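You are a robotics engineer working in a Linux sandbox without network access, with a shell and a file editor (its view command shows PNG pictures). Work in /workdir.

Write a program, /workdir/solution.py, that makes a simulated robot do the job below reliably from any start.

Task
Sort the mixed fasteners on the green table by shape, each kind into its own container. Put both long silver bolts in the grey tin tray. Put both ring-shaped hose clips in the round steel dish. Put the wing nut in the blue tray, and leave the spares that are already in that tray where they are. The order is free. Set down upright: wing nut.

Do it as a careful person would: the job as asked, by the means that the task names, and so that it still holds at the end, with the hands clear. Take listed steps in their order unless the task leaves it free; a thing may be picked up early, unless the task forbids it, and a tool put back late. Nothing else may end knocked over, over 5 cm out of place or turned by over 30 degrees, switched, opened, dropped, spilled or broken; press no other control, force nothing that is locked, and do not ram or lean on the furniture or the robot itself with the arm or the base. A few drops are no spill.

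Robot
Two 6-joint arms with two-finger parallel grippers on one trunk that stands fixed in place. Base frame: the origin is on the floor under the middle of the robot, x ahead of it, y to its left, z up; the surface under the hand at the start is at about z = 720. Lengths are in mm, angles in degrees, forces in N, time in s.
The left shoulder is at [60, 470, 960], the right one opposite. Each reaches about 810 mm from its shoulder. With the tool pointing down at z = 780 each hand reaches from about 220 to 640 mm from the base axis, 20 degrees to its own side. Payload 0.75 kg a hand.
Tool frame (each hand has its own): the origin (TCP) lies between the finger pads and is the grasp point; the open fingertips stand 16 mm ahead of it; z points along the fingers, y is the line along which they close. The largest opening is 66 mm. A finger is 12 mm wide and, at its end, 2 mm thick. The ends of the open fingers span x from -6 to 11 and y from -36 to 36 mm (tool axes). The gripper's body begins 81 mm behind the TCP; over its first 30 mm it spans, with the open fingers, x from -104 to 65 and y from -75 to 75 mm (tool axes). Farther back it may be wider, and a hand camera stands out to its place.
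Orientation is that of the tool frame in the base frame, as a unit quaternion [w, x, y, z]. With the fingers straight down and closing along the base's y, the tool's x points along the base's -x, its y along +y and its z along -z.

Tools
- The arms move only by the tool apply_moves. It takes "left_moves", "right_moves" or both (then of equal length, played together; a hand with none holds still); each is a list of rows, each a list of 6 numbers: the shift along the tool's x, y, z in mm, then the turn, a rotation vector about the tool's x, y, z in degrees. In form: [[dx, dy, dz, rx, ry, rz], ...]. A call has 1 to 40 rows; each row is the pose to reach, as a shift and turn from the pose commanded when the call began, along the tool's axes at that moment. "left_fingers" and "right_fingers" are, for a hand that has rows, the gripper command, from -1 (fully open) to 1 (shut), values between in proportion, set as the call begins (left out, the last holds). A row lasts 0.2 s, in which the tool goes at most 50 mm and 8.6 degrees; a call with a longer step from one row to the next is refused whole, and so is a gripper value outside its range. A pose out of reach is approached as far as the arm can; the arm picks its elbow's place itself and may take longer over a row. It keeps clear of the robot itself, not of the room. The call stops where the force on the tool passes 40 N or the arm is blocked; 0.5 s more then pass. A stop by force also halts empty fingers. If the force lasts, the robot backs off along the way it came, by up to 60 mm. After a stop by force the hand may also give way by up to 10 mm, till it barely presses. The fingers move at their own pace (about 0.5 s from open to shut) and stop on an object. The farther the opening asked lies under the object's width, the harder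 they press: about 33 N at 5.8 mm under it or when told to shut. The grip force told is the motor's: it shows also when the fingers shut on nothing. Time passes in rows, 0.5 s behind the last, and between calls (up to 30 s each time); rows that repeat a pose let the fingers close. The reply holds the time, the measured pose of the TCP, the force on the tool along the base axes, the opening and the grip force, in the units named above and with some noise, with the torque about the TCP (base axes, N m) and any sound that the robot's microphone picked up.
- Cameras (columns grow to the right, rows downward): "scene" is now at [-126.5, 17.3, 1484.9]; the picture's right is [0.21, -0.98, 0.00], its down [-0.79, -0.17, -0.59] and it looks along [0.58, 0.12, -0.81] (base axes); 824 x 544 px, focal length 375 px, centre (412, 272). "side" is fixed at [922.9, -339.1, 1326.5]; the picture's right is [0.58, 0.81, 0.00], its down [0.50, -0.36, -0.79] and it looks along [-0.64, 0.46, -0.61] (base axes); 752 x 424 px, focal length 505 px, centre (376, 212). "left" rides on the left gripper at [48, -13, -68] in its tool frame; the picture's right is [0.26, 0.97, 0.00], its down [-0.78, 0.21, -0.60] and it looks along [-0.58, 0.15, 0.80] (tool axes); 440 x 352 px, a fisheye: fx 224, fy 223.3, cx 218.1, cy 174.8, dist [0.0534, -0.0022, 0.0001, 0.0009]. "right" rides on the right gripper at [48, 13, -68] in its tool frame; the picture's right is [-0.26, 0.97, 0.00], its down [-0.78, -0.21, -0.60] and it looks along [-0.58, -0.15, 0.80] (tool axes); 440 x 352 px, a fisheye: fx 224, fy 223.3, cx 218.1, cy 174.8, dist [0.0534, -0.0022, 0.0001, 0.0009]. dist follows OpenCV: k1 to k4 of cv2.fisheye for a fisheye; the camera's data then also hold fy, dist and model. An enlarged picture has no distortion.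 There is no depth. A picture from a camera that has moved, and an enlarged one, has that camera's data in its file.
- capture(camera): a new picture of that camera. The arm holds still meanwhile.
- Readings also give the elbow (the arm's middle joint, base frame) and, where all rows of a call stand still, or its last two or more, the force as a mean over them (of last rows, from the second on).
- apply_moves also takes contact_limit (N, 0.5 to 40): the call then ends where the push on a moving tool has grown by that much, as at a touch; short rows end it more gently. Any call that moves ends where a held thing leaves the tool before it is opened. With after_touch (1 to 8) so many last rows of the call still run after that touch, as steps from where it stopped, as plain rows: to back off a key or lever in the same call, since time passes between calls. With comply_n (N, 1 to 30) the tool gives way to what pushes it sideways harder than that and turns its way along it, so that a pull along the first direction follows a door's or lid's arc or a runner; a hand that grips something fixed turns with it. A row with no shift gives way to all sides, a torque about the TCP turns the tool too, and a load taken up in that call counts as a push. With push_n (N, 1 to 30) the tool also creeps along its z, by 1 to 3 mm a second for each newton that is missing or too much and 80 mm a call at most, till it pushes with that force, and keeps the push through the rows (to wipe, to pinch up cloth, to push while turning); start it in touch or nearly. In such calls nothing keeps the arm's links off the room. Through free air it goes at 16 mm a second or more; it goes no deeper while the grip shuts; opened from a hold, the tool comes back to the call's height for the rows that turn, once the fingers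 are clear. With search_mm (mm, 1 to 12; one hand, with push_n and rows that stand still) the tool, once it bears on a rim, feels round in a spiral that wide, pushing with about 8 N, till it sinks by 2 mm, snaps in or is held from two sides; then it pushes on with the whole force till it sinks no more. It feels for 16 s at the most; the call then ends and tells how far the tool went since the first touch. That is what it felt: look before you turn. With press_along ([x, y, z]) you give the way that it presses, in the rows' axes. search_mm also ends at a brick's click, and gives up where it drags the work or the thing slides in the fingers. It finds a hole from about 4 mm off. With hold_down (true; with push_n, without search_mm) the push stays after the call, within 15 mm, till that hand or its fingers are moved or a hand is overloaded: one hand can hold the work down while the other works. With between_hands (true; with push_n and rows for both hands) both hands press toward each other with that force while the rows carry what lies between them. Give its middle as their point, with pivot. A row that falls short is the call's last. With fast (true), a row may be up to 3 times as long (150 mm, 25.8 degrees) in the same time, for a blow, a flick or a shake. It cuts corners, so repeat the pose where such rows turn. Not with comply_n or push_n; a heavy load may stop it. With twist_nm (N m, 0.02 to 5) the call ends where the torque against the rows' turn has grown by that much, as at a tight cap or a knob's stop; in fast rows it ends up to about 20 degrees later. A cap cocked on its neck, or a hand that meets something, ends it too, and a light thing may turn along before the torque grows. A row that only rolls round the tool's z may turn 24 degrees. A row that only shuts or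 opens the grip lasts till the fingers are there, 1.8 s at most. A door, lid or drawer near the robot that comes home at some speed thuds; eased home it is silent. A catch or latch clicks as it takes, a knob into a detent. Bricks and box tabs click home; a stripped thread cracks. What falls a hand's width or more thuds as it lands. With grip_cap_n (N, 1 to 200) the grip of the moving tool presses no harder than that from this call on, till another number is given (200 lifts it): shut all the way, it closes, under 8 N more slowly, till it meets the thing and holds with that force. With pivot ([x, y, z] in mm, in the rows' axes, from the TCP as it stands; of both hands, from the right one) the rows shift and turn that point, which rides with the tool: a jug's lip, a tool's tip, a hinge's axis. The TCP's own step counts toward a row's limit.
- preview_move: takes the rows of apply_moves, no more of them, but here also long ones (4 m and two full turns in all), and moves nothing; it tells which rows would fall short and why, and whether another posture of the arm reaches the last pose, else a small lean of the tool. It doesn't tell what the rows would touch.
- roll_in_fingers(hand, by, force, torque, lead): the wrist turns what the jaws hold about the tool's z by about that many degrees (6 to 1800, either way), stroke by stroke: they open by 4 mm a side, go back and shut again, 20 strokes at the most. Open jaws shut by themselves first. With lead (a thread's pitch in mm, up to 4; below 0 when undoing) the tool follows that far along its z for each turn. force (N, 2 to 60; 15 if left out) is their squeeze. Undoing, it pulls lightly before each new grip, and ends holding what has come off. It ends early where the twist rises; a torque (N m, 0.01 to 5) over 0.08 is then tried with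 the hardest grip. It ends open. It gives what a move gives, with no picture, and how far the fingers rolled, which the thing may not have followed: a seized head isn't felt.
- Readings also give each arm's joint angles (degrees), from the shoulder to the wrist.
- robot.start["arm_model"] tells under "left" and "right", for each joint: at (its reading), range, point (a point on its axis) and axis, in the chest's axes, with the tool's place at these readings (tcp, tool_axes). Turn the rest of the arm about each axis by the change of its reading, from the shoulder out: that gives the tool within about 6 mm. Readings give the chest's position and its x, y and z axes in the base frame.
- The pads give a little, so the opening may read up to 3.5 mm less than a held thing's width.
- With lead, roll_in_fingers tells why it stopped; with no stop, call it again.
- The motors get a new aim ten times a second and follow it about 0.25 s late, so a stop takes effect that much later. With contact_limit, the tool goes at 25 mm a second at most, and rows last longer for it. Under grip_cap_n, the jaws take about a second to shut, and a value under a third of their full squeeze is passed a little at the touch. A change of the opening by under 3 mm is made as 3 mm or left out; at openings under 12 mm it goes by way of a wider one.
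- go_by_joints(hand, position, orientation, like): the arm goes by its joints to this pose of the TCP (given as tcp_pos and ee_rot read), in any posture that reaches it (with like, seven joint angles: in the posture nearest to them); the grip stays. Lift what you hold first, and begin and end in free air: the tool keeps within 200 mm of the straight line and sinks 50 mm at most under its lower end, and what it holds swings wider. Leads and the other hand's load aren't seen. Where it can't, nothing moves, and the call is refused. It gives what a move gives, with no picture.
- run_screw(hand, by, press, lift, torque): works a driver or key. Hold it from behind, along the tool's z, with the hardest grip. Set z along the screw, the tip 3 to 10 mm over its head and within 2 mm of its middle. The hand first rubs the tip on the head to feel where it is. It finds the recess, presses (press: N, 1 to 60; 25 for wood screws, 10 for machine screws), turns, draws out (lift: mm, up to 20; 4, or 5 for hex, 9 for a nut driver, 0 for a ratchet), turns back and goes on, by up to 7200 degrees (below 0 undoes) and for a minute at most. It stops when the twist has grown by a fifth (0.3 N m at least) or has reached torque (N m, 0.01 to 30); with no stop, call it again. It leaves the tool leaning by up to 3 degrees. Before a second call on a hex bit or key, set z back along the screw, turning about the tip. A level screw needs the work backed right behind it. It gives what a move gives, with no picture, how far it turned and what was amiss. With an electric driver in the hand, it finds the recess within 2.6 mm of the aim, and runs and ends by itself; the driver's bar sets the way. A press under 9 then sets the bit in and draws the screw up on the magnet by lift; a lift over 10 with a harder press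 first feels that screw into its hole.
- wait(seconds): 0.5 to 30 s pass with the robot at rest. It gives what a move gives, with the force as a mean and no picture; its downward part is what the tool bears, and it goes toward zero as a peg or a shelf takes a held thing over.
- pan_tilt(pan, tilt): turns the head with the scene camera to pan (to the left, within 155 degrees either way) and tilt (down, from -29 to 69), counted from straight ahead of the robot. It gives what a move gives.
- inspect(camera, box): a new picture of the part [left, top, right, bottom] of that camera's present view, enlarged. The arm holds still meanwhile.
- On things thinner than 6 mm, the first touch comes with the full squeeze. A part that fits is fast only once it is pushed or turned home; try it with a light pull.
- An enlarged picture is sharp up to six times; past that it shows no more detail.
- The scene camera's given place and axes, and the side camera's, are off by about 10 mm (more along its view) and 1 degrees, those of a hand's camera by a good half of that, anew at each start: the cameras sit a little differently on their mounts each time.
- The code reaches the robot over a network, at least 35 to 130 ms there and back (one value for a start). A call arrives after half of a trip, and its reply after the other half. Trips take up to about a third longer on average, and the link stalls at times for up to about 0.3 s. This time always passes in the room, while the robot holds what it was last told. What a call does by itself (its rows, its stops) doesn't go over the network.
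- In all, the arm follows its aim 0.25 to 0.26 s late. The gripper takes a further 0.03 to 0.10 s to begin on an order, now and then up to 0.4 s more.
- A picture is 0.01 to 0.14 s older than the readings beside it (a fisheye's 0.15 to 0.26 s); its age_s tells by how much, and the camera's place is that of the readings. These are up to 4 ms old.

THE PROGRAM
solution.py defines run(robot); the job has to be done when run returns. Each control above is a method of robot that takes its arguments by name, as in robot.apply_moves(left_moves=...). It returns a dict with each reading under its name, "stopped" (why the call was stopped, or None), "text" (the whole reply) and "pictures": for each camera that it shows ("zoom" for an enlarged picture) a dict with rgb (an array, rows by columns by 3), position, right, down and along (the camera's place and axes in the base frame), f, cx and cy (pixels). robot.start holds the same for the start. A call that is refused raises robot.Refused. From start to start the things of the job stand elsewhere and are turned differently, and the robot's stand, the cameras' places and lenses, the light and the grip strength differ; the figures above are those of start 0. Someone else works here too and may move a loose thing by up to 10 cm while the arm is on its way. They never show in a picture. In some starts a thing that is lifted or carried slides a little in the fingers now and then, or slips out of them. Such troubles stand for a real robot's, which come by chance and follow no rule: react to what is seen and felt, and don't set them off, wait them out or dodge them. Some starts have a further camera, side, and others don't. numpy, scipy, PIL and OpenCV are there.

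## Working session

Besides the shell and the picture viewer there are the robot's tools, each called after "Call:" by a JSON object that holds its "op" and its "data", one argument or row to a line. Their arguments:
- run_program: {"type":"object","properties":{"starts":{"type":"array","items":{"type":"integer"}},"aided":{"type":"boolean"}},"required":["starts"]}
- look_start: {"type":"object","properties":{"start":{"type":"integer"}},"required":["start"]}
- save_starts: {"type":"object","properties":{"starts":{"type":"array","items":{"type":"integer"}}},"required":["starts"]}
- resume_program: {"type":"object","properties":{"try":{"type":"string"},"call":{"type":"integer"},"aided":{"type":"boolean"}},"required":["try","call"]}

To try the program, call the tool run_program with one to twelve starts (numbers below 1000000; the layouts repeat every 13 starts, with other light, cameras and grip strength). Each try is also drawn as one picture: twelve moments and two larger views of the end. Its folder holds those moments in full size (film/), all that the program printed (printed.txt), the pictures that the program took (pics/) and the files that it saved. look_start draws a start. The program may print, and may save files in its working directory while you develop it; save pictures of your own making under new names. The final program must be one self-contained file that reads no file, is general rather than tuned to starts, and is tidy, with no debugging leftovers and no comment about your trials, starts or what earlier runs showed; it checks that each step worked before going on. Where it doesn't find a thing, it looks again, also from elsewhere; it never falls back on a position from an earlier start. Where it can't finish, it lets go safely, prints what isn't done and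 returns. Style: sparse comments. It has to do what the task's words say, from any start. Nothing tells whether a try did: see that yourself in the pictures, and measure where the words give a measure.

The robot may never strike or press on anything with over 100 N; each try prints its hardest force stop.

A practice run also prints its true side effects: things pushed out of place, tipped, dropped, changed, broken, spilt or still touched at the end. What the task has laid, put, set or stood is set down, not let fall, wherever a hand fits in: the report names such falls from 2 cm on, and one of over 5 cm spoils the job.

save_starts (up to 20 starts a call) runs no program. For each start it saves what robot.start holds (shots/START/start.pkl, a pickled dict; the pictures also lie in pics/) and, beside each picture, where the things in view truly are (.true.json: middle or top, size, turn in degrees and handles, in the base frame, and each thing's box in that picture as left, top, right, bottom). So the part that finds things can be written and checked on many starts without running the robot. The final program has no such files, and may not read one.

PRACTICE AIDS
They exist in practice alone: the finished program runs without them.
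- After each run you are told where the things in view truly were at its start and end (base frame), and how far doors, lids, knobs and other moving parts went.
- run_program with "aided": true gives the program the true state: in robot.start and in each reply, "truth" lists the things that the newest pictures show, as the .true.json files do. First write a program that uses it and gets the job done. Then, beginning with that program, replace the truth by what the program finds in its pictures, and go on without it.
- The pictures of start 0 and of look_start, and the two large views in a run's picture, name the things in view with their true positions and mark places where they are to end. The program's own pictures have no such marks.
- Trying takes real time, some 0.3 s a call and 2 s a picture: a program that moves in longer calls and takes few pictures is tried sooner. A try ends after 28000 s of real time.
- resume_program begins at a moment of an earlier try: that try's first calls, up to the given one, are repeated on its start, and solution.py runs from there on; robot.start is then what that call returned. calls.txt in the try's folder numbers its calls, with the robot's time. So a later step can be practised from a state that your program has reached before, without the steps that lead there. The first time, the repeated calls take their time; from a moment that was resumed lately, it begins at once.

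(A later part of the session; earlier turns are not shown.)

```bash
cd /workdir && cat src/f_job.py src/z_dev.py
```

```text
# ---------------------------------------------------------------- the job

SEARCH_LOW, SEARCH_SIZE = (170, -400), (520, 820)
FAR_SCORE = {"bolt": 0.74, "hose clip": 0.52, "wing nut": 0.62}
NEAR_SCORE = {"bolt": 0.72, "hose clip": 0.55, "wing nut": 0.64}
MOST_ROUNDS = 22


class Job:
    def __init__(self, robot):
        self.robot = robot
        self.arms = [Arm(robot, side) for side in ("left", "right")]
        self.map = TableMap()
        self.boxes = self.head = self.top = None
        self.containers, self.laid, self.loose = {}, [], []

    # ---- seeing

    def overview(self):
        for arm in self.arms:
            self.retire(arm)
        if self.boxes is None:
            self.robot.pan_tilt(pan=0, tilt=54)
            wide = View.of(self.robot.capture(camera="scene"))
            corners = lattice([-150, 150], [-160, 160], [0])
            patches = [wide.project(middle + corners * 1.0) for middle in lattice([340, 620], [-300, 0, 300], [0])]
            self.boxes = [[int(v) for v in (*uv.min(0), *uv.max(0))] for uv in patches]
        top = stitch([View.of(self.robot.inspect(camera="scene", box=box)) for box in self.boxes])
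        if self.head is not None:
            top.T = self.head
        return top

    def sight_table(self, arm):
        """Calibrate a hand camera on its fingers and the map. Returns its view and the matches."""
        for x, y, z, az in ((340, 130, 170, -40), (330, 60, 150, -50), (370, 200, 190, -60), (320, 150, 120, -20)):
            arm.jump(np.array([x, y * arm.sign, z, az * arm.sign, 0, 0.0]))
            arm.fingers(FULL_OPENING)
            view = arm.picture()
            mount = measure_mount(view, arm.given_mount, arm.sign)
            match = None if mount is None else self.map.locate(view, 70)
            if match:
                arm.mount, arm.paint = mount, view.paint
                self.retire(arm)
                return view, match
        raise Trouble(f"the {arm.side} hand's camera does not recognise the table")

    def calibrate(self):
        top = self.overview()
        self.map.add(top)
        sights = [self.sight_table(arm) for arm in self.arms]
        top.T = nudged(top.T, np.r_[0, 0, 0, head_tilt(top, [(view.T, *match) for view, match in sights]), 0])
        fits = [find_container(top, kind, scaled=True) for kind in CONTAINERS]
        top.T[2, 3] /= np.median([scale for container, scale in fits if container] or [1.0])
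        self.head, self.map = top.T, TableMap()
        self.map.add(top)
        for arm, (view, _) in zip(self.arms, sights):
            self.map.locate(view, 45)
            arm.settle(view)

    def look(self, arm, target, doubt):
        """A close picture of the target; the hand's true pose is measured on the way."""
        view = arm.picture(target)
        if self.map.locate(view, doubt):
            arm.settle(view)
        elif doubt > 12:
            wide = arm.picture()
            if not self.map.locate(wide, doubt):
                raise Trouble("the hand's camera does not recognise the table")
            arm.settle(wide)
            view.T = wide.T
        return view

    def survey(self):
        self.top = top = self.overview()
        for kind in CONTAINERS:
            self.containers[kind] = find_container(top, kind)[0]
        self.loose = []
        for kind in COUNT:
            parts = [part for part in find_parts(top, kind, SEARCH_LOW, SEARCH_SIZE) if part.score > FAR_SCORE[kind]
                     and all(depth_inside(c, part.at) < 0 for c in self.containers.values())]
            self.loose += parts[:COUNT[kind] - sum(part.kind == kind for part in self.laid)]

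    # ---- moving

    def retire(self, arm):
        if arm.station is not None and arm.command is None:
            arm.regain(HIGH_Z)
        elif arm.station is not None and arm.station[2] < HIGH_Z:
            arm.go(raised(arm.station, HIGH_Z - arm.station[2]))
        if arm.station is not arm.home:
            arm.jump(arm.home)

    def find_again(self, arm, part):
        view = self.look(arm, part.at, 24)
        found = find_parts(view, part.kind, part.at[:2] - 45, (90, 90), part.at[2], most=2)
        if not found or found[0].score < NEAR_SCORE[part.kind]:
            raise Trouble(f"the {part.kind} is not where it was")
        yaw = part.yaw + wrap(found[0].yaw - part.yaw, SHAPES[part.kind].period)
        if np.linalg.norm(found[0].at - part.at) > 8 or abs(yaw - part.yaw) > 20:
            raise Trouble(f"the {part.kind} has been moved")
        return replace(found[0], yaw=yaw)

    def take(self, part, plan):
        """Grip the part and lift it. Returns the station at which it was gripped."""
        arm, grip = plan.arm, plan.grip
        arm.jump(raised(plan.pick, HIGH_Z))
        arm.go(raised(plan.pick, TRAVEL_Z), opening=grip.opening)
        seen = self.find_again(arm, part)
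        station = plan.pick + np.r_[seen.at - part.at, seen.yaw - part.yaw, 0, 0]
        arm.go(raised(station, TRAVEL_Z), raised(station, 18), pace=14)
        height, sink = 18, 0.0
        for _ in range(7):
            closer = refine_part(self.look(arm, seen.at, 8), seen)
            if closer.score < NEAR_SCORE[part.kind] - 0.15:
                raise Trouble(f"the {part.kind} is not between the fingers")
            station[:3] += closer.at - seen.at
            seen = replace(seen, at=closer.at)
            ahead, aside, above = (arm.grip_point - station[:3]) @ turn(2, station[3])
            if height == 0 and abs(ahead) < 2.6 and abs(aside) < 4 and above < 2.2:
                break
            sink += above if height == 0 and above > 2.2 else 0
            over = raised(station, max(height, 7))
            height = 0 if max(abs(ahead), abs(aside)) < 6 or height < 18 else 17
            arm.go(over, raised(station, height - sink), pace=7)
        else:
            raise Trouble(f"the hand does not settle over the {part.kind}")
        arm.fingers(0)
        gripped = np.r_[station[:2], arm.grip_point[2], station[3:]]
        if not holds(arm, grip):
            arm.fingers(grip.opening)
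            raise Trouble(f"the fingers did not get the {part.kind}")
        arm.go(raised(station, TRAVEL_Z), pace=14)
        return gripped

    def lay(self, arm, station, opening):
        """Lower what the hand holds till it stands, and let go."""
        target = station[:3] * (1, 1, 0)
        arm.go(raised(station, TRAVEL_Z), raised(station, 14), pace=12)
        self.look(arm, target, 8)
        sink = 1.0
        arm.go(raised(station, 14), raised(station, -sink), pace=5)
        for _ in range(2):
            self.look(arm, target, 8)
            above = arm.grip_point[2] - station[2]
            if above < 1.0:
                break
            sink += min(above + 0.5, 4)
            arm.go(raised(station, -sink))
        arm.fingers(opening)
        arm.go(raised(station, 24), pace=6)
        arm.go(raised(station, TRAVEL_Z), opening=min(opening + 20, FULL_OPENING))

    def transfer(self, part, plan):
        arm, grip = plan.arm, plan.grip
        gripped = self.take(part, plan)
        put = plan.put.copy()
        if gripped[5] == 0:
            put[2] += gripped[2] - plan.pick[2]
        try:
            arm.go(raised(put, TRAVEL_Z))
            view = self.look(arm, plan.spot.at, 24)
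            if not holds(arm, grip):
                raise Trouble(f"the {part.kind} has slipped out")
            home = self.containers[HOME[part.kind]]
            seen = fit_rim(view, home)[0]
            if plan.spot.at[2] > 0 and (seen.score < 0.3 or np.linalg.norm(seen.at - home.at) > 7):
                raise Trouble(f"the {home.kind} has been moved")
        except Trouble:
            if holds(arm, grip):
                if arm.command is None:
                    arm.regain(TRAVEL_Z)
                arm.go(raised(gripped, TRAVEL_Z))
                self.look(arm, part.at, 24)
                self.lay(arm, gripped, grip.release)
            raise
        self.lay(arm, put, grip.release)
        self.look(arm, plan.spot.at, 8)
        if plan.spot.at[2] > 0:
            self.laid.append(replace(plan.spot, at=home.local(plan.spot.at), yaw=plan.spot.yaw - home.yaw))

    def choose(self):
        laid = [replace(part, at=carry(self.containers[HOME[part.kind]].T, part.at[None])[0],
                        yaw=part.yaw + self.containers[HOME[part.kind]].yaw) for part in self.laid]
        empty = Room(self.top, self.containers, self.loose + laid)
        options = []
        for part in self.loose:
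            room = empty.with_parts([other for other in self.loose + laid if other is not part])
            first = COUNT[part.kind] - sum(other.kind == part.kind for other in laid) > 1
            options += [(plan.cost, part, plan) for plan in
                        Planner(self.arms, room, part, self.containers[HOME[part.kind]], first).plans()[:1]]
        return min(options, key=lambda option: option[0])[1:] if options else (None, None)

    def work(self):
        self.calibrate()
        for _ in range(MOST_ROUNDS):
            self.survey()
            part, plan = self.choose()
            if part is None:
                break
            try:
                self.transfer(part, plan)
            except Trouble as trouble:
                print(f"{trouble}; looking again")


def holds(arm, grip):
    return -4 < arm.opening - grip.width < 3


def run(robot):
    Job(robot).work()

# ================= DEV ONLY
import pickle, time, traceback
np.set_printoptions(precision=1, suppress=True, linewidth=200)
LOG = []
OUT = []
def say(*a):
    OUT.append(' '.join(str(x) for x in a))
def vd(v): return dict(rgb=cv2.imencode('.png', np.clip(v.rgb,0,255).astype(np.uint8))[1], T=v.T.copy(), f=v.f, centre=v.centre+.5, dist=v.dist, paint=v.paint, hidden=np.packbits(v.hidden))
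class Spy:
    def __init__(s, r): s.r=r; s.start=r.start; s.Refused=r.Refused; s.n=0; s.truth=None; s.clock=0
    def __getattr__(s, name):
        f=getattr(s.r,name)
        def call(**kw):
            r=f(**kw); s.n+=1
            if 'truth' in r and r['pictures']: s.truth=r['truth']
            s.clock=r.get('clock',s.clock)
            odd=[l for l in r['text'].split('\n') if not l.startswith(('clock','left','right','chest','head')) ] if not r['pictures'] else []
            if odd or r.get('stopped'): say('  !',s.n,name,r.get('stopped'),odd)
            return r
        return call
def wrapm(cls,name,post):
    orig=getattr(cls,name)
    def f(self,*a,**k):
        r=orig(self,*a,**k); post(self,r,*a,**k); return r
    setattr(cls,name,f)
_look=Job.look
def look(self,arm,target,doubt):
    fix=arm.fix.copy(); rd=arm.read.copy(); v=_look(self,arm,target,doubt)
    st=arm.station; e=(arm.grip_point-st[:3])@turn(2,st[3])
    say('   look',self.robot.n,'z%.0f'%st[2],'err',e,'dfix',arm.fix-fix if (arm.fix!=fix).any() else 'NOREG','w%.1f'%arm.opening)
    LOG.append(('look',arm.side,vd(v),arm.T,arm.opening,target,self.robot.truth)); return v
Job.look=look
wrapm(Job,'survey',lambda s,r:(say('survey',s.robot.n,'t%.0f'%s.robot.clock,[(p.kind[:4],p.at[:2].round(),round(p.score,2)) for p in s.loose]),LOG.append(('top',vd(s.top),dict(s.containers),list(s.loose),list(s.laid)))))
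wrapm(Job,'choose',lambda s,r:r[0] and say(' plan',r[0].kind,r[1].arm.side,'%.0f'%r[1].cost,r[1].pick.round(),r[1].put.round()))
wrapm(Job,'calibrate',lambda s,r:say('cal',[(a.fix,difference(a.mount,a.given_mount)[:3]) for a in s.arms]))
wrapm(Arm,'fingers',lambda s,r,o:say('   fingers',o,'->%.1f'%s.opening))
_run=run
def run(robot):
    t0=time.time()
    global print
    import builtins
    print=lambda *a:(say('>>',*a),builtins.print(*a))
    try: _run(Spy(robot))
    except Exception: say(traceback.format_exc()); builtins.print(traceback.format_exc()[-600:])
    say('real %.0f'%(time.time()-t0))
    open('dev.txt','w').write('\n'.join(OUT)+'\n'); pickle.dump(LOG,open('dev.pkl','wb'))
```

```bash
cd /workdir && cat src/b_view.py src/c_things.py
```

```text
# ---------------------------------------------------------------- pictures

class View:
    """A picture, its lens, and its camera's pose in the map's frame."""

    def __init__(self, rgb, T, f, centre, dist=None, paint=None):
        self.rgb, self.T, self.dist = rgb, T, dist
        self.f, self.centre = np.asarray(f, float), np.asarray(centre, float) - 0.5
        self.paint = self.table_paint() if paint is None else paint
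        self.hidden = rgb.max(2) == 0

    @classmethod
    def of(cls, reply, paint=None):
        pic = next(iter(reply["pictures"].values()))
        R = Rotation.from_matrix(np.c_[pic["right"], pic["down"], pic["along"]]).as_matrix()
        dist = pic["dist"] if pic.get("model") == "fisheye" else None
        return cls(pic["rgb"], pose(R, pic["position"] - TABLE_Z * UP),
                   (pic["f"], pic.get("fy", pic["f"])), (pic["cx"], pic["cy"]), dist, paint)

    @property
    def eye(self):
        return self.T[:3, 3]

    def project(self, points):
        d = (points - self.eye.astype(points.dtype)) @ self.T[:3, :3].astype(points.dtype)
        if self.dist is None:
            scale = 1 / np.maximum(d[..., 2], 1e-3)
        else:
            r = np.maximum(np.hypot(d[..., 0], d[..., 1]), 1e-6)
            a = np.arctan2(r, d[..., 2])
            scale = a * np.polyval([*self.dist[::-1], 1], a * a) / r
        return (self.centre + self.f * d[..., :2] * scale[..., None]).astype(np.float32)

    def sample(self, image, points, outside=0):
        """The image's values where the points appear."""
        uv = np.clip(self.project(points), -9, 9999).reshape(-1, 2)
        count = len(uv)
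        uv = np.pad(uv, ((0, 1024 - count % 1024), (0, 0))).reshape(-1, 1024, 2)
        values = cv2.remap(image.astype(np.float32, copy=False), uv, None, cv2.INTER_LINEAR,
                           borderValue=(outside,) * 4)
        return values.reshape((-1,) + image.shape[2:])[:count].reshape(points.shape[:-1] + image.shape[2:])

    def cover(self, points, margin=0):
        """The pixels that the points' hull covers."""
        mask = np.zeros(self.hidden.shape, np.uint8)
        cv2.fillConvexPoly(mask, cv2.convexHull(np.clip(self.project(points), -5000, 5000).astype(np.int32)), 1)
        return cv2.dilate(mask, disc(margin)) > 0

    def hide(self, hulls):
        for points in hulls:
            self.hidden |= self.cover(points, 2)

    @cached_property
    def log(self):
        return np.log(blur(self.rgb, 0.8) + 4)

    def table_paint(self):
        """How green and how blue the table's paint looks to this camera."""
        r, g, b = self.log[::3, ::3].reshape(-1, 3).T
        green = g - (r + b) / 2
        painted = (green > 0.09) & (green < 0.35) & (g > 3.6)
        if painted.sum() < 200:
            return 0.17, -0.07
        return float(np.median(green[painted])), float(np.median((b - g)[painted]))

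    @cached_property
    def green(self):
        """0 on neutral things, 1 on the table."""
        return self.log @ np.float32([-0.5, 1, -0.5]) / self.paint[0]

    @cached_property
    def blue(self):
        """About 0 on the table and on metal, 0.3 on the blue tray."""
        return self.log[..., 2] - self.log[..., 1] - self.paint[1]

    @cached_property
    def shine(self):
        """High on the upward faces of metal parts."""
        grey = -np.abs(np.minimum(self.green, 1.4) + 0.3)
        warm = np.clip(self.log[..., 0] - self.log[..., 2], -0.6, 0.4)
        return 0.34 * grey + 0.3 * warm + 0.4 * self.log[..., 1]

    @cached_property
    def light(self):
        """Brightness against the table's."""
        painted = self.green > 0.6
        level = float(np.median(self.log[..., 1][painted])) if painted.sum() > 500 else 4.8
        return np.exp(self.log[..., 1] - level)

    @cached_property
    def table(self):
        green, blue = blur(self.green, 1.2), blur(self.blue, 1.2)
        return (green > 0.36) & (green < 2.0) & (np.abs(blue) < 0.12) & (self.light > 0.4) & ~self.hidden


def stitch(tiles):
    """Pictures taken from one place, joined into one that looks straight down."""
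    grid = plane(MAP_LOW, MAP_SIZE, MAP_RES, 0)
    total, weight = np.zeros(grid.shape, np.float32), np.zeros(grid.shape[:2], np.float32)
    for tile in tiles:
        inside = np.pad(np.ones(np.subtract(tile.rgb.shape[:2], 6), np.uint8), 3)
        w = tile.sample(cv2.distanceTransform(inside, cv2.DIST_L2, 3) ** 2, grid)
        total += tile.sample(tile.rgb, grid) * w[..., None]
        weight += w
    eye = tiles[0].eye
    R = np.array([[0, 1, 0], [1, 0, 0], [0, 0, -1.0]])
    return View(total / np.maximum(weight, 1e-6)[..., None], pose(R, eye), (eye[2] / MAP_RES,) * 2,
                (eye[:2] - MAP_LOW)[::-1] / MAP_RES + 0.5)


def table_texture(view, low, size, res, reach=np.inf):
    """The paint's fine pattern seen from above, at even contrast, and where it is seen."""
    grid = plane(low, size, res, 0)
    seen = view.sample(view.table, grid) > 0.99
    seen &= np.linalg.norm(grid[..., :2] - view.eye[:2], axis=-1) < reach
    seen = cv2.erode(seen.astype(np.uint8), disc(2)).astype(np.float32)
    log = view.sample(view.log, grid)
    layers = np.dstack([log[..., 1], log[..., 1] - log[..., 0]]) * seen[..., None]

    def smooth(image, sigma):
        return blur(image, sigma) / (blur(seen, sigma)[..., None] + 1e-4)

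    detail = (smooth(layers, 0.9) - smooth(layers, 4.5)) * seen[..., None]
    power = smooth(detail ** 2, 9).sum(2, keepdims=True)
    return detail / np.sqrt(power + 0.005 ** 2), seen


class TableMap:
    """The table's texture, against which a hand camera's pose is measured."""

    def __init__(self):
        self.levels = {}

    def add(self, view, reach=np.inf):
        for res in (MAP_RES, 2 * MAP_RES):
            texture, seen = table_texture(view, MAP_LOW, MAP_SIZE, res, reach)
            old, known = self.levels.get(res, (texture, seen))
            self.levels[res] = np.where(known[..., None] > 0, old, texture), np.maximum(known, seen)

    def match(self, view, res, half, search):
        """Table points as the view has them, and where the map has the same patches."""
        full = self.levels[res][0]
        reach = max(1.8 * view.eye[2], 190)
        first = np.clip((view.eye[:2] - reach - MAP_LOW) // res, 0, np.subtract(full.shape[:2], 60)).astype(int)
        count = np.minimum(int(2 * reach / res), full.shape[:2] - first)
        low = MAP_LOW + first * res
        texture, seen = table_texture(view, low, (count + 0.5) * res, res, reach)
        s = int(search / res)
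        full = cv2.copyMakeBorder(full, s, s, s, s, cv2.BORDER_CONSTANT)[first[0]:, first[1]:]
        pairs = []
        for i, j in lattice(range(half, count[0] - half, half), range(half, count[1] - half, half)):
            window = np.s_[i - half:i + half + 1, j - half:j + half + 1]
            if not seen[i, j] or seen[window].mean() < 0.65:
                continue
            around = full[i - half:i + half + 2 * s + 1, j - half:j + half + 2 * s + 1]
            fit = cv2.matchTemplate(around, texture[window], cv2.TM_CCORR) / (2 * half + 1) ** 2
            a, b = np.unravel_index(fit.argmax(), fit.shape)
            if 0 < a < 2 * s and 0 < b < 2 * s and fit[a, b] > 0.2:
                shift = np.array([a + summit(fit[a - 1:a + 2, b]), b + summit(fit[a, b - 1:b + 2])]) - s
                pairs.append([(i, j), (i, j) + shift])
        return low + res * np.reshape(pairs, (-1, 2, 2)).transpose(1, 0, 2)

    def locate(self, view, doubt):
        """Correct the view's pose. Returns the matched rays and map points, or None."""
        guess = view.T
        for res, half, search in ((2 * MAP_RES, 16, doubt), (MAP_RES, 20, 6), (MAP_RES, 20, 3)):
            here, there = self.match(view, res, half, search)
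            good = cv2.findHomography(here, there, cv2.RANSAC, 2.5 * res)[1] if len(here) >= 8 else None
            if good is None or good.sum() < (7 if search == doubt else 20):
                view.T = guess
                return None
            good = good.ravel() > 0
            rays = (np.c_[here[good], np.zeros(good.sum())] - view.eye) @ view.T[:3, :3]
            there = there[good]

            def misfit(change):
                return np.r_[(on_table(nudged(guess, change), rays) - there).ravel(),
                             change * [0.02, 0.02, 0.02, 0.3, 0.3, 0.3]]

            fit = least_squares(misfit, difference(view.T, guess), loss="soft_l1", f_scale=res / 2)
            view.T = nudged(guess, fit.x)
        if np.median(np.abs(fit.fun)) > 0.7 or np.abs(fit.x[3:]).max() > 10:
            view.T = guess
            return None
        return rays, there


def summit(three):
    """Offset of the peak of a parabola through three values."""
    a, b, c = three
    return 0.5 * (a - c) / np.minimum(a - 2 * b + c, -1e-9)


def on_table(T, rays, z=0):
    d = rays @ T[:3, :3].T
    return T[:2, 3] + d[..., :2] * (z - T[2, 3]) / d[..., 2:]


def head_tilt(top, sightings):
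    """The turn of the head camera that makes its map agree best with the hand pictures."""
    head_rays = [(np.c_[there, np.zeros(len(there))] - top.eye) @ top.T[:3, :3] for _, _, there in sightings]

    def misfit(x):
        head = nudged(top.T, np.r_[0, 0, 0, x[:2], 0])
        parts = [on_table(nudged(T, change), rays) - on_table(head, seen)
                 for (T, rays, _), seen, change in zip(sightings, head_rays, x[2:].reshape(-1, 6))]
        return np.r_[np.concatenate(parts).ravel(), 0.5 * x[:2]]

    return least_squares(misfit, np.zeros(2 + 6 * len(sightings)), loss="soft_l1", f_scale=0.3).x[:2]


# ---------------------------------------------------------------- things

@dataclass
class Thing:
    kind: str
    at: np.ndarray  # the middle of its underside
    yaw: float
    score: float = 1.0

    @property
    def T(self):
        return pose(turn(2, self.yaw), self.at)

    def local(self, points):
        return (points - self.at) @ turn(2, self.yaw)


# length, width and height of the rim; the dish is round
CONTAINERS = {"tin tray": (130, 90, 22), "steel dish": (150, 150, 42), "blue tray": (170, 120, 22)}
FLOOR_Z = 2.0
HOME = {"bolt": "tin tray", "hose clip": "steel dish", "wing nut": "blue tray"}
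COUNT = {"bolt": 2, "hose clip": 2, "wing nut": 1}


def depth_inside(container, points):
    """How far inside the container's rim the points lie, seen from above."""
    length, width, _ = CONTAINERS[container.kind]
    x, y = np.moveaxis(np.abs(container.local(points)[..., :2]), -1, 0)
    if container.kind == "steel dish":
        return length / 2 - np.hypot(x, y)
    return np.minimum(length / 2 - x, width / 2 - y)


def rim_outline(kind):
    """Points on the rim's outer edge, and their outward directions."""
    length, width, height = CONTAINERS[kind]
    if kind == "steel dish":
        normals = heading(np.arange(0, 360, 4.0))
        return normals * length / 2 + height * UP, normals
    points, normals = [], []
    for angle, out, along in ((0, length, width), (90, width, length), (180, length, width), (270, width, length)):
        for s in np.arange(4 - along / 2, along / 2 - 3, 4.0):
            points.append(heading(angle) * out / 2 + heading(angle + 90) * s + height * UP)
            normals.append(heading(angle))
    return np.array(points), np.array(normals)


def fit_rim(view, container, scaled=False):
    """The container fitted to the edges near its rim, and its size against the expected one."""
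    outline, normals = rim_outline(container.kind)
    outside = blur(np.clip(view.green, -0.2, 0.8), 0.8)
    if container.kind == "blue tray":
        outside = blur(-3 * np.clip(view.blue, 0, 0.3), 0.8)
        facing = ((container.local(view.eye) - outline) * normals).sum(1) > 0
        outline[facing, 2] = 0
    x = np.array([*container.at[:2], container.yaw, 1.0])

    def placed(x):
        return carry(pose(turn(2, x[2]), np.r_[x[:2], 0]), outline * [x[3], x[3], 1])

    for span in (9, 4, 2.5):
        steps = np.arange(-span - 0.75, span + 0.8, 0.25)
        points, across = placed(x), normals @ turn(2, x[2]).T
        line = points[:, None] + across[:, None] * steps[:, None]
        profile = view.sample(outside, line)
        rise = profile[:, 6:] - profile[:, :-6]
        visible = view.sample(view.hidden, line, 1).max(1) < 0.5
        edges = points + across * steps[3:-3][rise.argmax(1), None]
        sharp = visible & (rise.max(1) > 0.1)
        if sharp.sum() < 12:
            return replace(container, score=0.0), 1.0
        start = x.copy()

        def misfit(x):
            gap = ((placed(x) - edges) * across).sum(1)
            return np.r_[gap[sharp], (x[:3] - start[:3]) * 0.05, (x[3] - 1) * (1 if scaled else 1e4)]

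        fit = least_squares(misfit, x, loss="cauchy", f_scale=span / 6, x_scale=[1, 1, 1, 0.01])
        x = fit.x
    score = (np.abs(fit.fun[:-4]) < 1.2).sum() / max(visible.sum(), 40)
    return Thing(container.kind, np.r_[x[:2], 0], x[2], score), x[3]


def find_container(view, kind, scaled=False):
    length, width, height = CONTAINERS[kind]
    res = 3.0
    grid = plane(MAP_LOW, MAP_SIZE, res, height)
    if kind == "blue tray":
        area = np.minimum(view.sample(view.blue > 0.15, grid), view.sample(view.blue > 0.15, grid - height * UP))
    else:
        area = view.sample((np.abs(view.green + 0.3) < 0.66) & (np.abs(view.blue) < 0.2) & (view.light > 0.25), grid)
    patch = plane((-120, -120), (243, 243), res, 0)
    best = None
    for yaw in [0] if kind == "steel dish" else range(0, 180, 5):
        depth = depth_inside(Thing(kind, np.zeros(3), yaw), patch)
        inner, border, band = depth > 0, (depth > 0) & (depth < 9), (depth < 0) & (depth > -9)
        kernel = 0.5 * inner / inner.sum() + 0.5 * border / border.sum() - band / band.sum()
        fit = cv2.filter2D(area, -1, kernel.astype(np.float32), borderType=cv2.BORDER_CONSTANT)
        cell = np.unravel_index(fit.argmax(), fit.shape)
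        if best is None or fit[cell] > best.score:
            best = Thing(kind, np.r_[grid[cell][:2], 0], yaw, fit[cell])
    container, scale = fit_rim(view, best, scaled)
    return (container, scale) if best.score > 0.4 and container.score > 0.3 else (None, 1.0)


@dataclass
class Shape:
    """How a part looks, and the room that it takes."""
    ridges: np.ndarray  # bright lines; rows of point, direction, distance to either side, weight
    anchor: np.ndarray  # a place amid bright metal
    discs: np.ndarray  # upright cylinders; rows of x, y, radius, height
    period: float = 360
    contrast: float = 0.3


def ridge(points, direction, gap, weight=1):
    return np.c_[points, np.broadcast_to(direction, points.shape), np.tile((gap, weight), (len(points), 1))]


def ring(radius, z, angles, gap):
    angles = np.asarray(angles, float)
    return ridge(heading(angles) * radius + z * UP, heading(angles + 90), gap)


SHAPES = {
    "bolt": Shape(
        np.vstack([ridge(lattice(np.linspace(-19, 19, 7), [-2.2, 2.2], [9.5]), (1, 0, 0), 9.5),
                   ridge(lattice([-25.5, 25.5], [-2.2, 0, 2.2], [12]), (1, 0, 0), 15),
                   ridge(lattice([-38, -34, 34, 38], [0], [10.5]), (1, 0, 0), 8, weight=-1.5)]),
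        np.array([0, 0, 9.5]),
        np.array([(-24, 0, 10, 18), (24, 0, 10, 18), *[(x, 0, 6, 14) for x in range(-12, 13, 6)]]),
        period=180, contrast=0.35),
    "hose clip": Shape(
        np.vstack([ring(20.6, 11, np.arange(35, 330, 14.5), 2.0),
                   ridge(lattice([24.8], [-6, -3, 0, 3, 6], [11]), (0, 1, 0), 7)]),
        np.array([24.8, 0, 11]),
        np.array([(0, 0, 21.5, 12), (24, -8, 7, 12), (24, 0, 6, 12), (24, 8, 7, 12)]), contrast=0.18),
    "wing nut": Shape(
        np.vstack([ring(5.2, 10, [45, 75, 105, 135, -45, -75, -105, -135], 3.8),
                   ridge(np.linspace((9.5, 0, 14), (17, 0, 18), 4), (0.88, 0, 0.47), 3.2),
                   ridge(np.linspace((-9.5, 0, 14), (-17, 0, 18), 4), (-0.88, 0, 0.47), 3.2)]),
        np.array([0, 0, 10.0]),
        np.array([(0, 0, 8, 12), (-14, 0, 5, 19), (14, 0, 5, 19)]), period=180),
}


def ridge_score(view, shape, places, yaws, bright):
    """How well the shape shows at each of the places (n, 3) with each of the yaws."""
    R = turn(2, yaws).astype(np.float32)
    ridges = shape.ridges.astype(np.float32)
    offsets, along = (np.swapaxes(R @ ridges[:, k:k + 3].T, 1, 2) for k in (0, 3))
    across = np.cross(along, (places.mean(0) - view.eye).astype(np.float32))
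    across *= ridges[:, 6:7] / (np.linalg.norm(across, axis=-1, keepdims=True) + 1e-6)
    points = places.astype(np.float32)[:, None, None] + offsets
    sides = np.maximum(view.sample(view.shine, points + across, 9), view.sample(view.shine, points - across, 9))
    rise = (view.sample(bright, points) - sides) / shape.contrast
    weight = ridges[:, 7]
    return np.tanh(1.5 * np.maximum(rise, np.where(weight > 0, -0.15, 0))) @ weight / (weight > 0).sum()


def refine_part(view, part, first_step=1.0):
    shape = SHAPES[part.kind]
    at, yaw = part.at, part.yaw
    for step in first_step * np.array([1, 1, 0.5, 0.25]):
        places = at + lattice(*[np.arange(-2, 3) * step] * 2, [0])
        yaws = yaw + np.arange(-2, 3) * step * 3
        score = ridge_score(view, shape, places, yaws, view.shine)
        weight = np.exp((score - score.max()) / 0.01)
        at, yaw = np.average(places, 0, weight.sum(1)), np.average(yaws, 0, weight.sum(0))
    part = Thing(part.kind, at, wrap(yaw), float(score.max()))
    painted = np.median(view.sample(view.green, carry(part.T, shape.ridges[:, :3])))
    part.score -= max(painted - 0.7, 0) + max(0.75 - bare_around(view, part), 0)
    if part.kind == "bolt":
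        part.score -= 2 * max(unevenness(view, part) - 0.15, 0)
    return part


def hull_of(part, margin=0.0):
    """Points round the part's bottom (first half) and top."""
    rim = heading(np.arange(0, 360, 30.0))
    return carry(part.T, np.vstack([(x, y, z * height) + rim * (radius + margin)
                                    for z in (0, 1) for x, y, radius, height in SHAPES[part.kind].discs]))


def bare_around(view, part):
    """The share of the part's surroundings that is bare table."""
    around = hull_of(part, 8)
    hidden = view.sample(view.hidden, around, 1).reshape(2, -1).max(0) > 0.5
    bare = view.sample(view.table, around).reshape(2, -1).max(0)
    return float(bare[~hidden].mean()) if not hidden.all() else 0.0


def unevenness(view, bolt):
    """How much the brightness changes along a bolt's shank; a spark plug is black and white."""
    points = carry(bolt.T, lattice(np.arange(-17.5, 18), np.arange(-3, 3.5), [9.5])).reshape(6, -1, 3)
    seen = view.sample(view.hidden, points, 1).max(1) < 0.5
    return float(np.std(np.log(view.sample(view.light, points, 1).mean(1)[seen]))) if seen.any() else 1.0


def find_parts(view, kind, low, size, z=0.0, most=8):
    """The best matches for a kind of part that lies at height z within a rectangle."""
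    shape = SHAPES[kind]
    res = 2.0
    grid = plane(low, size, res / 2, z + shape.anchor[2])
    shine = blur(view.sample(view.shine, grid), 0.8)
    metal = cv2.morphologyEx(shine, cv2.MORPH_TOPHAT, disc(11)) * (view.sample(view.light, grid) > 0.6)
    metal = cv2.dilate(metal, disc(5 if kind == "wing nut" else 1))[::2, ::2]
    anchors = grid[::2, ::2][metal > 0.25]
    if not len(anchors):
        return []
    pixels = view.f[0] / np.linalg.norm(anchors.mean(0) - view.eye)
    bright = cv2.dilate(view.shine, disc(max(1.0 * pixels, 1)))
    yaws = np.arange(0, shape.period, 8.0)
    about_anchor = replace(shape, ridges=shape.ridges - np.r_[shape.anchor, np.zeros(5)])
    tiles = (anchors[:, :2] // 50) @ [100, 1]
    found = []
    for tile in np.unique(tiles):
        places = anchors[tiles == tile]
        score = ridge_score(view, about_anchor, places, yaws, bright)
        found += [(row.max(), place, yaws[row.argmax()]) for row, place in zip(score, places)]
    parts, tried = [], []
    for score, place, yaw in sorted(found, key=lambda f: -f[0]):
        if len(tried) == 3 * most or score < 0.35:
            break
        if all(np.linalg.norm(place - other) > 5 for other in tried):
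            tried.append(place)
            parts.append(refine_part(view, Thing(kind, place - turn(2, yaw) @ shape.anchor, yaw)))
    return distinct(parts)[:most]


def distinct(parts, apart=22):
    kept = []
    for part in sorted(parts, key=lambda p: -p.score):
        if all(np.linalg.norm((part.at - other.at)[:2]) > apart for other in kept):
            kept.append(part)
    return kept
```

```bash
cd /workdir && cat src/e_plan.py
```

```text
# ---------------------------------------------------------------- planning

CELL, LEVEL = 2.0, 4.0
CLUTTER_HEIGHT, SPARES_HEIGHT = 52, 24
DISH_FLOOR_RADIUS = 62
TRAVEL_Z = 54.0  # what the hand carries passes over every rim
HIGH_Z = 130.0
SLAB_X, SLAB_Z = 182.0, (58.0, 114.0)  # the robot's own front, which overhangs the table
TILTS = (0, 10, 18, 24, 29, 34, 39, -10, -20)
YAWS = np.arange(0, 360, 10.0)
RELAY_COST = 45.0


def hull_of_container(container):
    rim = carry(container.T, rim_outline(container.kind)[0])
    return np.vstack([rim, rim * (1, 1, 0)])


def carved(view, solid, grid, limit):
    """The greatest height that something can have over each grid point, given its outline."""
    heights, standing = np.zeros(grid.shape[:2], np.float32), True
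    solid = cv2.morphologyEx(solid.astype(np.uint8), cv2.MORPH_OPEN, disc(2)).astype(np.float32)
    for z in np.arange(0, limit, LEVEL):
        standing = standing & (view.sample(solid, grid + np.float32(z * UP)) > 0.5)
        heights += LEVEL * standing
    return heights


class Room:
    """The free room over the table, without the part that is about to be moved."""

    def __init__(self, top, containers, parts):
        grid = plane(MAP_LOW, MAP_SIZE, CELL, 0)
        known = np.zeros_like(top.hidden)
        for part in parts:
            known |= top.cover(hull_of(part, 3))
        solid = ~top.table & ~known
        for container in containers.values():
            solid &= ~top.cover(hull_of_container(container), 5)
        robot = np.cumsum(top.table, 0) < 10
        self.heights = carved(top, solid & ~robot, grid, CLUTTER_HEIGHT)
        self.flat = np.zeros_like(self.heights, bool)
        for container in containers.values():
            depth, rim = depth_inside(container, grid), CONTAINERS[container.kind][2]
            if container.kind == "steel dish":
                inside = np.clip(1 - depth / (75 - DISH_FLOOR_RADIUS), 0, 1) * rim
            else:
                inside = np.where(depth < 3, rim, 0)
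            if container.kind == "blue tray":
                red = top.green < -1.6
                red = (cv2.dilate((red & (top.blue > 0)).astype(np.uint8), disc(3)) > 0) & ~known
                spares = (np.abs(top.blue - 0.34) > 0.15) & ~red & ~known
                inside = np.maximum(inside, carved(top, spares, grid + FLOOR_Z * UP, SPARES_HEIGHT))
                self.flat = (top.sample(red, grid + FLOOR_Z * UP) > 0.5) & (depth > 0)
            self.heights = np.where(depth > -1.5, inside, self.heights).astype(np.float32)
        self.off_flat = cv2.distanceTransform(np.uint8(~self.flat), cv2.DIST_L2, 5) * CELL
        self.grid, self.field = grid, None

    def with_parts(self, parts):
        """A copy that holds these parts as well, ready for clearance()."""
        room = copy(self)
        room.heights = self.heights.copy()
        for part in parts:
            local = part.local(self.grid)
            for x, y, radius, height in SHAPES[part.kind].discs:
                under = np.hypot(local[..., 0] - x, local[..., 1] - y) < radius
                room.heights[under] = np.maximum(room.heights[under], part.at[2] + height)
        tops = np.arange(LEVEL, CLUTTER_HEIGHT + 1, LEVEL)
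        aside = [cv2.distanceTransform(np.uint8(room.heights <= top - LEVEL + 0.1), cv2.DIST_L2, 5) for top in tops]
        room.field = np.dstack([np.min([np.hypot(np.minimum(d, 50) * CELL, np.float32(max(z - top, 0)))
                                        for d, top in zip(aside, tops)], 0) for z in np.arange(0, 90, LEVEL)])
        return room

    def cells(self, points):
        index = np.rint((points - np.r_[MAP_LOW, 0]) / (CELL, CELL, LEVEL)).astype(int)
        return tuple(np.moveaxis(np.clip(index, 0, np.subtract(self.field.shape, 1)), -1, 0))

    def clearance(self, points):
        return self.field[self.cells(points)]


@dataclass
class Grip:
    """A way to hold a part, in the part's frame."""
    az: float
    width: float
    opening: float
    release: float
    shift: float = 0.0  # along the part's x
    askew: tuple = (0,)  # errors of heading that the closing fingers put right
    sides: tuple = (0,)
    cost: float = 0.0

    def station(self, at, yaw, tilt, side=0.0):
        """The station at which the fingertips hold the part just above its ground."""
        tips = np.vstack([finger_points(self.width, s, [16]) for s in (1, -1)])
        height = 1.2 - carry(tool_pose(np.r_[0, 0, 0, 0, tilt, side]), tips)[:, 2].min()
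        az = np.asarray(yaw + self.az, float)
        return np.concatenate([at + heading(yaw) * self.shift + height * UP,
                               np.stack([az, az * 0 + tilt, az * 0 + side], -1)], -1)


SIDES = (0, 12, -12, 22, -22, 30, -30)
GRIPS = {
    "bolt": [Grip(az, 10, 27, 20, askew=(0, 12, -12), sides=SIDES) for az in (0, 180)],
    "hose clip": [Grip(az + off, 42, 62, 52, cost=abs(off) / 8) for az in (0, 180) for off in (0, 15, -15, 30, -30)]
    + [Grip(az, 49, 66, 59, shift=3.5, cost=8) for az in (90, 270)],
    "wing nut": [Grip(az, 13, 31, 21, askew=(0, 12, -12, 24, -24), sides=SIDES[:5]) for az in (0, 180)],
}


def penalty(margin, scale):
    """Rises as a margin shrinks; endless where there is none."""
    return np.where(margin > 0, 40 * np.exp(-np.maximum(margin, 0) / scale), np.inf)


def posture_cost(arm, stations):
    _, lean, bend, wrist_roll, wrist_bend, tool_roll = np.moveaxis(arm.angles(stations), -1, 0)
    return (penalty(79.5 - lean, 1.5) + penalty(bend - 10, 4) + penalty(wrist_bend - 11, 4)
            + penalty(110 - np.abs(wrist_roll), 15) + penalty(150 - np.abs(tool_roll), 20) + np.nan_to_num(np.abs(tool_roll)) / 20)


def slab_cost(arm, stations, opening):
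    points = carry(arm.to_read(stations), gripper_points(opening, arm.sign))
    gap = np.maximum(points[..., 0] - SLAB_X, np.maximum(SLAB_Z[0] - points[..., 2], points[..., 2] - SLAB_Z[1]))
    return penalty(gap.min(-1), 3)


def station_cost(arm, room, stations, opening):
    """What speaks against having the gripper at each of the stations (n, 6) and above them."""
    stations[:, 3] = arm.radial(stations) + wrap(stations[:, 3] - arm.radial(stations))
    cost = posture_cost(arm, stations)
    near = np.isfinite(cost) & (stations[:, 0] < 360)
    cost[near] += np.max([slab_cost(arm, raised(stations[near], z), opening) for z in (0, 20, 40, 60)], 0)
    body = gripper_points(opening, arm.sign)
    spare = np.where(body[:, 2] < -60, 4, 0)
    for chunk in np.array_split(np.flatnonzero(np.isfinite(cost)), len(cost) // 4000 + 1):
        points = carry(tool_pose(stations[chunk]), body)
        cost[chunk] += penalty((room.clearance(points) - spare).min(1) - 1.5, 3.5)
    return cost + 0.2 * np.abs(stations[:, 4]) + 0.7 * np.abs(stations[:, 5])


def lying_cost(room, kind, places, yaws):
    """What speaks against laying a part at each of the places (n, 3), with the yaws (n)."""
    discs = SHAPES[kind].discs
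    centres = carry(pose(turn(2, yaws), places), discs[:, :3] * (1, 1, 0) + 4 * UP)
    cost = penalty((room.clearance(centres) - discs[:, 2]).min(1) - 1.5, 4)
    if kind == "wing nut":
        cost += np.minimum(penalty(room.off_flat[room.cells(places)[:2]] - 7.5, 2.5), 90)
    return cost


@dataclass
class Plan:
    cost: float
    arm: Arm
    grip: Grip
    pick: np.ndarray
    put: np.ndarray
    spot: Thing  # where the part will lie


class Planner:
    """Chooses the arm, the grip and the place for one part."""

    def __init__(self, arms, room, part, home, leave_room):
        self.arms, self.room, self.part, self.home, self.leave_room = arms, room, part, home, leave_room

    def picks(self, arm, tilt):
        """The best station for each grip that works, as (cost, grip, station)."""
        part, found = self.part, []
        for grip in GRIPS[part.kind]:
            ways = lattice(grip.askew, grip.sides)
            stations = np.array([grip.station(part.at, part.yaw, tilt, side) + (0, 0, 0, askew, 0, 0)
                                 for askew, side in ways])
            cost = station_cost(arm, self.room, stations, grip.opening) + 0.35 * np.abs(ways[:, 0]) + grip.cost
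            found.append((cost.min(), grip, stations[cost.argmin()]))
        return sorted((f for f in found if np.isfinite(f[0])), key=lambda f: f[0])

    def puts(self, arm, grip, tilt, places, opening):
        """Costs and stations for laying the part at the places, and its yaws, one column a heading."""
        at, yaw = np.repeat(places, len(YAWS), 0), np.tile(YAWS, len(places))
        stations = grip.station(at, yaw, tilt)
        cost = lying_cost(self.room, self.part.kind, at, yaw)
        free = np.isfinite(cost)
        tried = stations[free]
        cost[free] += station_cost(arm, self.room, tried, opening)
        stations[free] = tried
        return cost.reshape(len(places), -1), stations.reshape(len(places), -1, 6)

    @cached_property
    def home_places(self):
        places = carry(self.home.T, lattice(*[np.arange(-78, 79, 3.0)] * 2, [FLOOR_Z]))
        return places[(depth_inside(self.home, places) > 12) & (self.room.clearance(places) > 8)]

    @cached_property
    def table_places(self):
        places = lattice(np.arange(290, 520, 20.0), np.arange(-200, 260, 20.0), [0])
        return places[self.room.clearance(places) > 40]

    def best(self, arm, pick, tilt, places, extra):
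        cost, grip, station = pick
        costs, stations = self.puts(arm, grip, tilt, places, grip.release)
        costs = costs + extra + np.abs(stations[..., 3] - station[3]) / 40
        for index in np.argsort(costs, None)[:30]:
            i, j = np.unravel_index(index, costs.shape)
            if np.isfinite(costs[i, j]) and passable(arm, station, stations[i, j]):
                return [Plan(cost + costs[i, j], arm, grip, station, stations[i, j], Thing(self.part.kind, places[i], YAWS[j]))]
        return []

    def crowding(self, places):
        """What it costs that the part reaches into the half which is kept for its fellow."""
        discs = SHAPES[self.part.kind].discs
        centres = self.home.local(carry(pose(turn(2, YAWS), places[:, None]), discs[:, :3] * (1, 1, 0)))
        if self.home.kind == "steel dish":
            gap = (np.linalg.norm(centres[..., :2], axis=-1) - discs[:, 2]).min(-1)
        else:
            gap = (centres[..., 0] * np.sign(centres[..., 0].mean(-1, keepdims=True)) - discs[:, 2]).min(-1)
        return 1.2 * np.maximum(5 - gap, 0)

    def direct(self, places):
        plans = []
        extra = self.crowding(places) if self.leave_room else np.zeros(1)
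        for tilt in TILTS:
            for arm in self.arms:
                for pick in self.picks(arm, tilt)[:2]:
                    if len(places) and not any(plan.cost < pick[0] + extra.min() + 0.2 * abs(tilt) for plan in plans):
                        plans += self.best(arm, pick, tilt, places, extra)
        return plans

    def relayed(self):
        """Plans that lay the part on the table where it can be taken well for its container."""
        grip, places = GRIPS[self.part.kind][0], self.table_places
        if not len(places) or not len(self.home_places):
            return []
        onward = np.full((len(places), 36), np.inf)
        for tilt in TILTS[:7]:
            for arm in self.arms:
                last = self.puts(arm, grip, tilt, self.home_places, grip.release)[0].min()
                if last < onward.min():
                    onward = np.minimum(onward, last + self.puts(arm, grip, tilt, places, grip.opening)[0])
        onward = np.minimum(onward, np.roll(onward, 18, 1)) + RELAY_COST
        onward += np.linalg.norm(places - self.part.at, axis=1)[:, None] / 50
        firsts = [(pick, arm, tilt) for tilt in TILTS for arm in self.arms for pick in self.picks(arm, tilt)[:1]]
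        firsts.sort(key=lambda first: first[0][0])
        return [plan for pick, arm, tilt in firsts[:5] for plan in self.best(arm, pick, tilt, places, onward)]

    def plans(self):
        plans = self.direct(self.home_places)
        if min((plan.cost for plan in plans), default=np.inf) > RELAY_COST + 20:
            plans += self.relayed()
        return sorted(plans, key=lambda plan: plan.cost)


def passable(arm, pick, put):
    """Whether the arm gets down to the pick, across and up from the put, clear of its limits."""
    path = between([raised(pick, HIGH_Z), raised(pick, TRAVEL_Z), raised(put, TRAVEL_Z), raised(put, HIGH_Z)])
    return bool(np.isfinite(posture_cost(arm, path) + slab_cost(arm, path, 40)).all())
```

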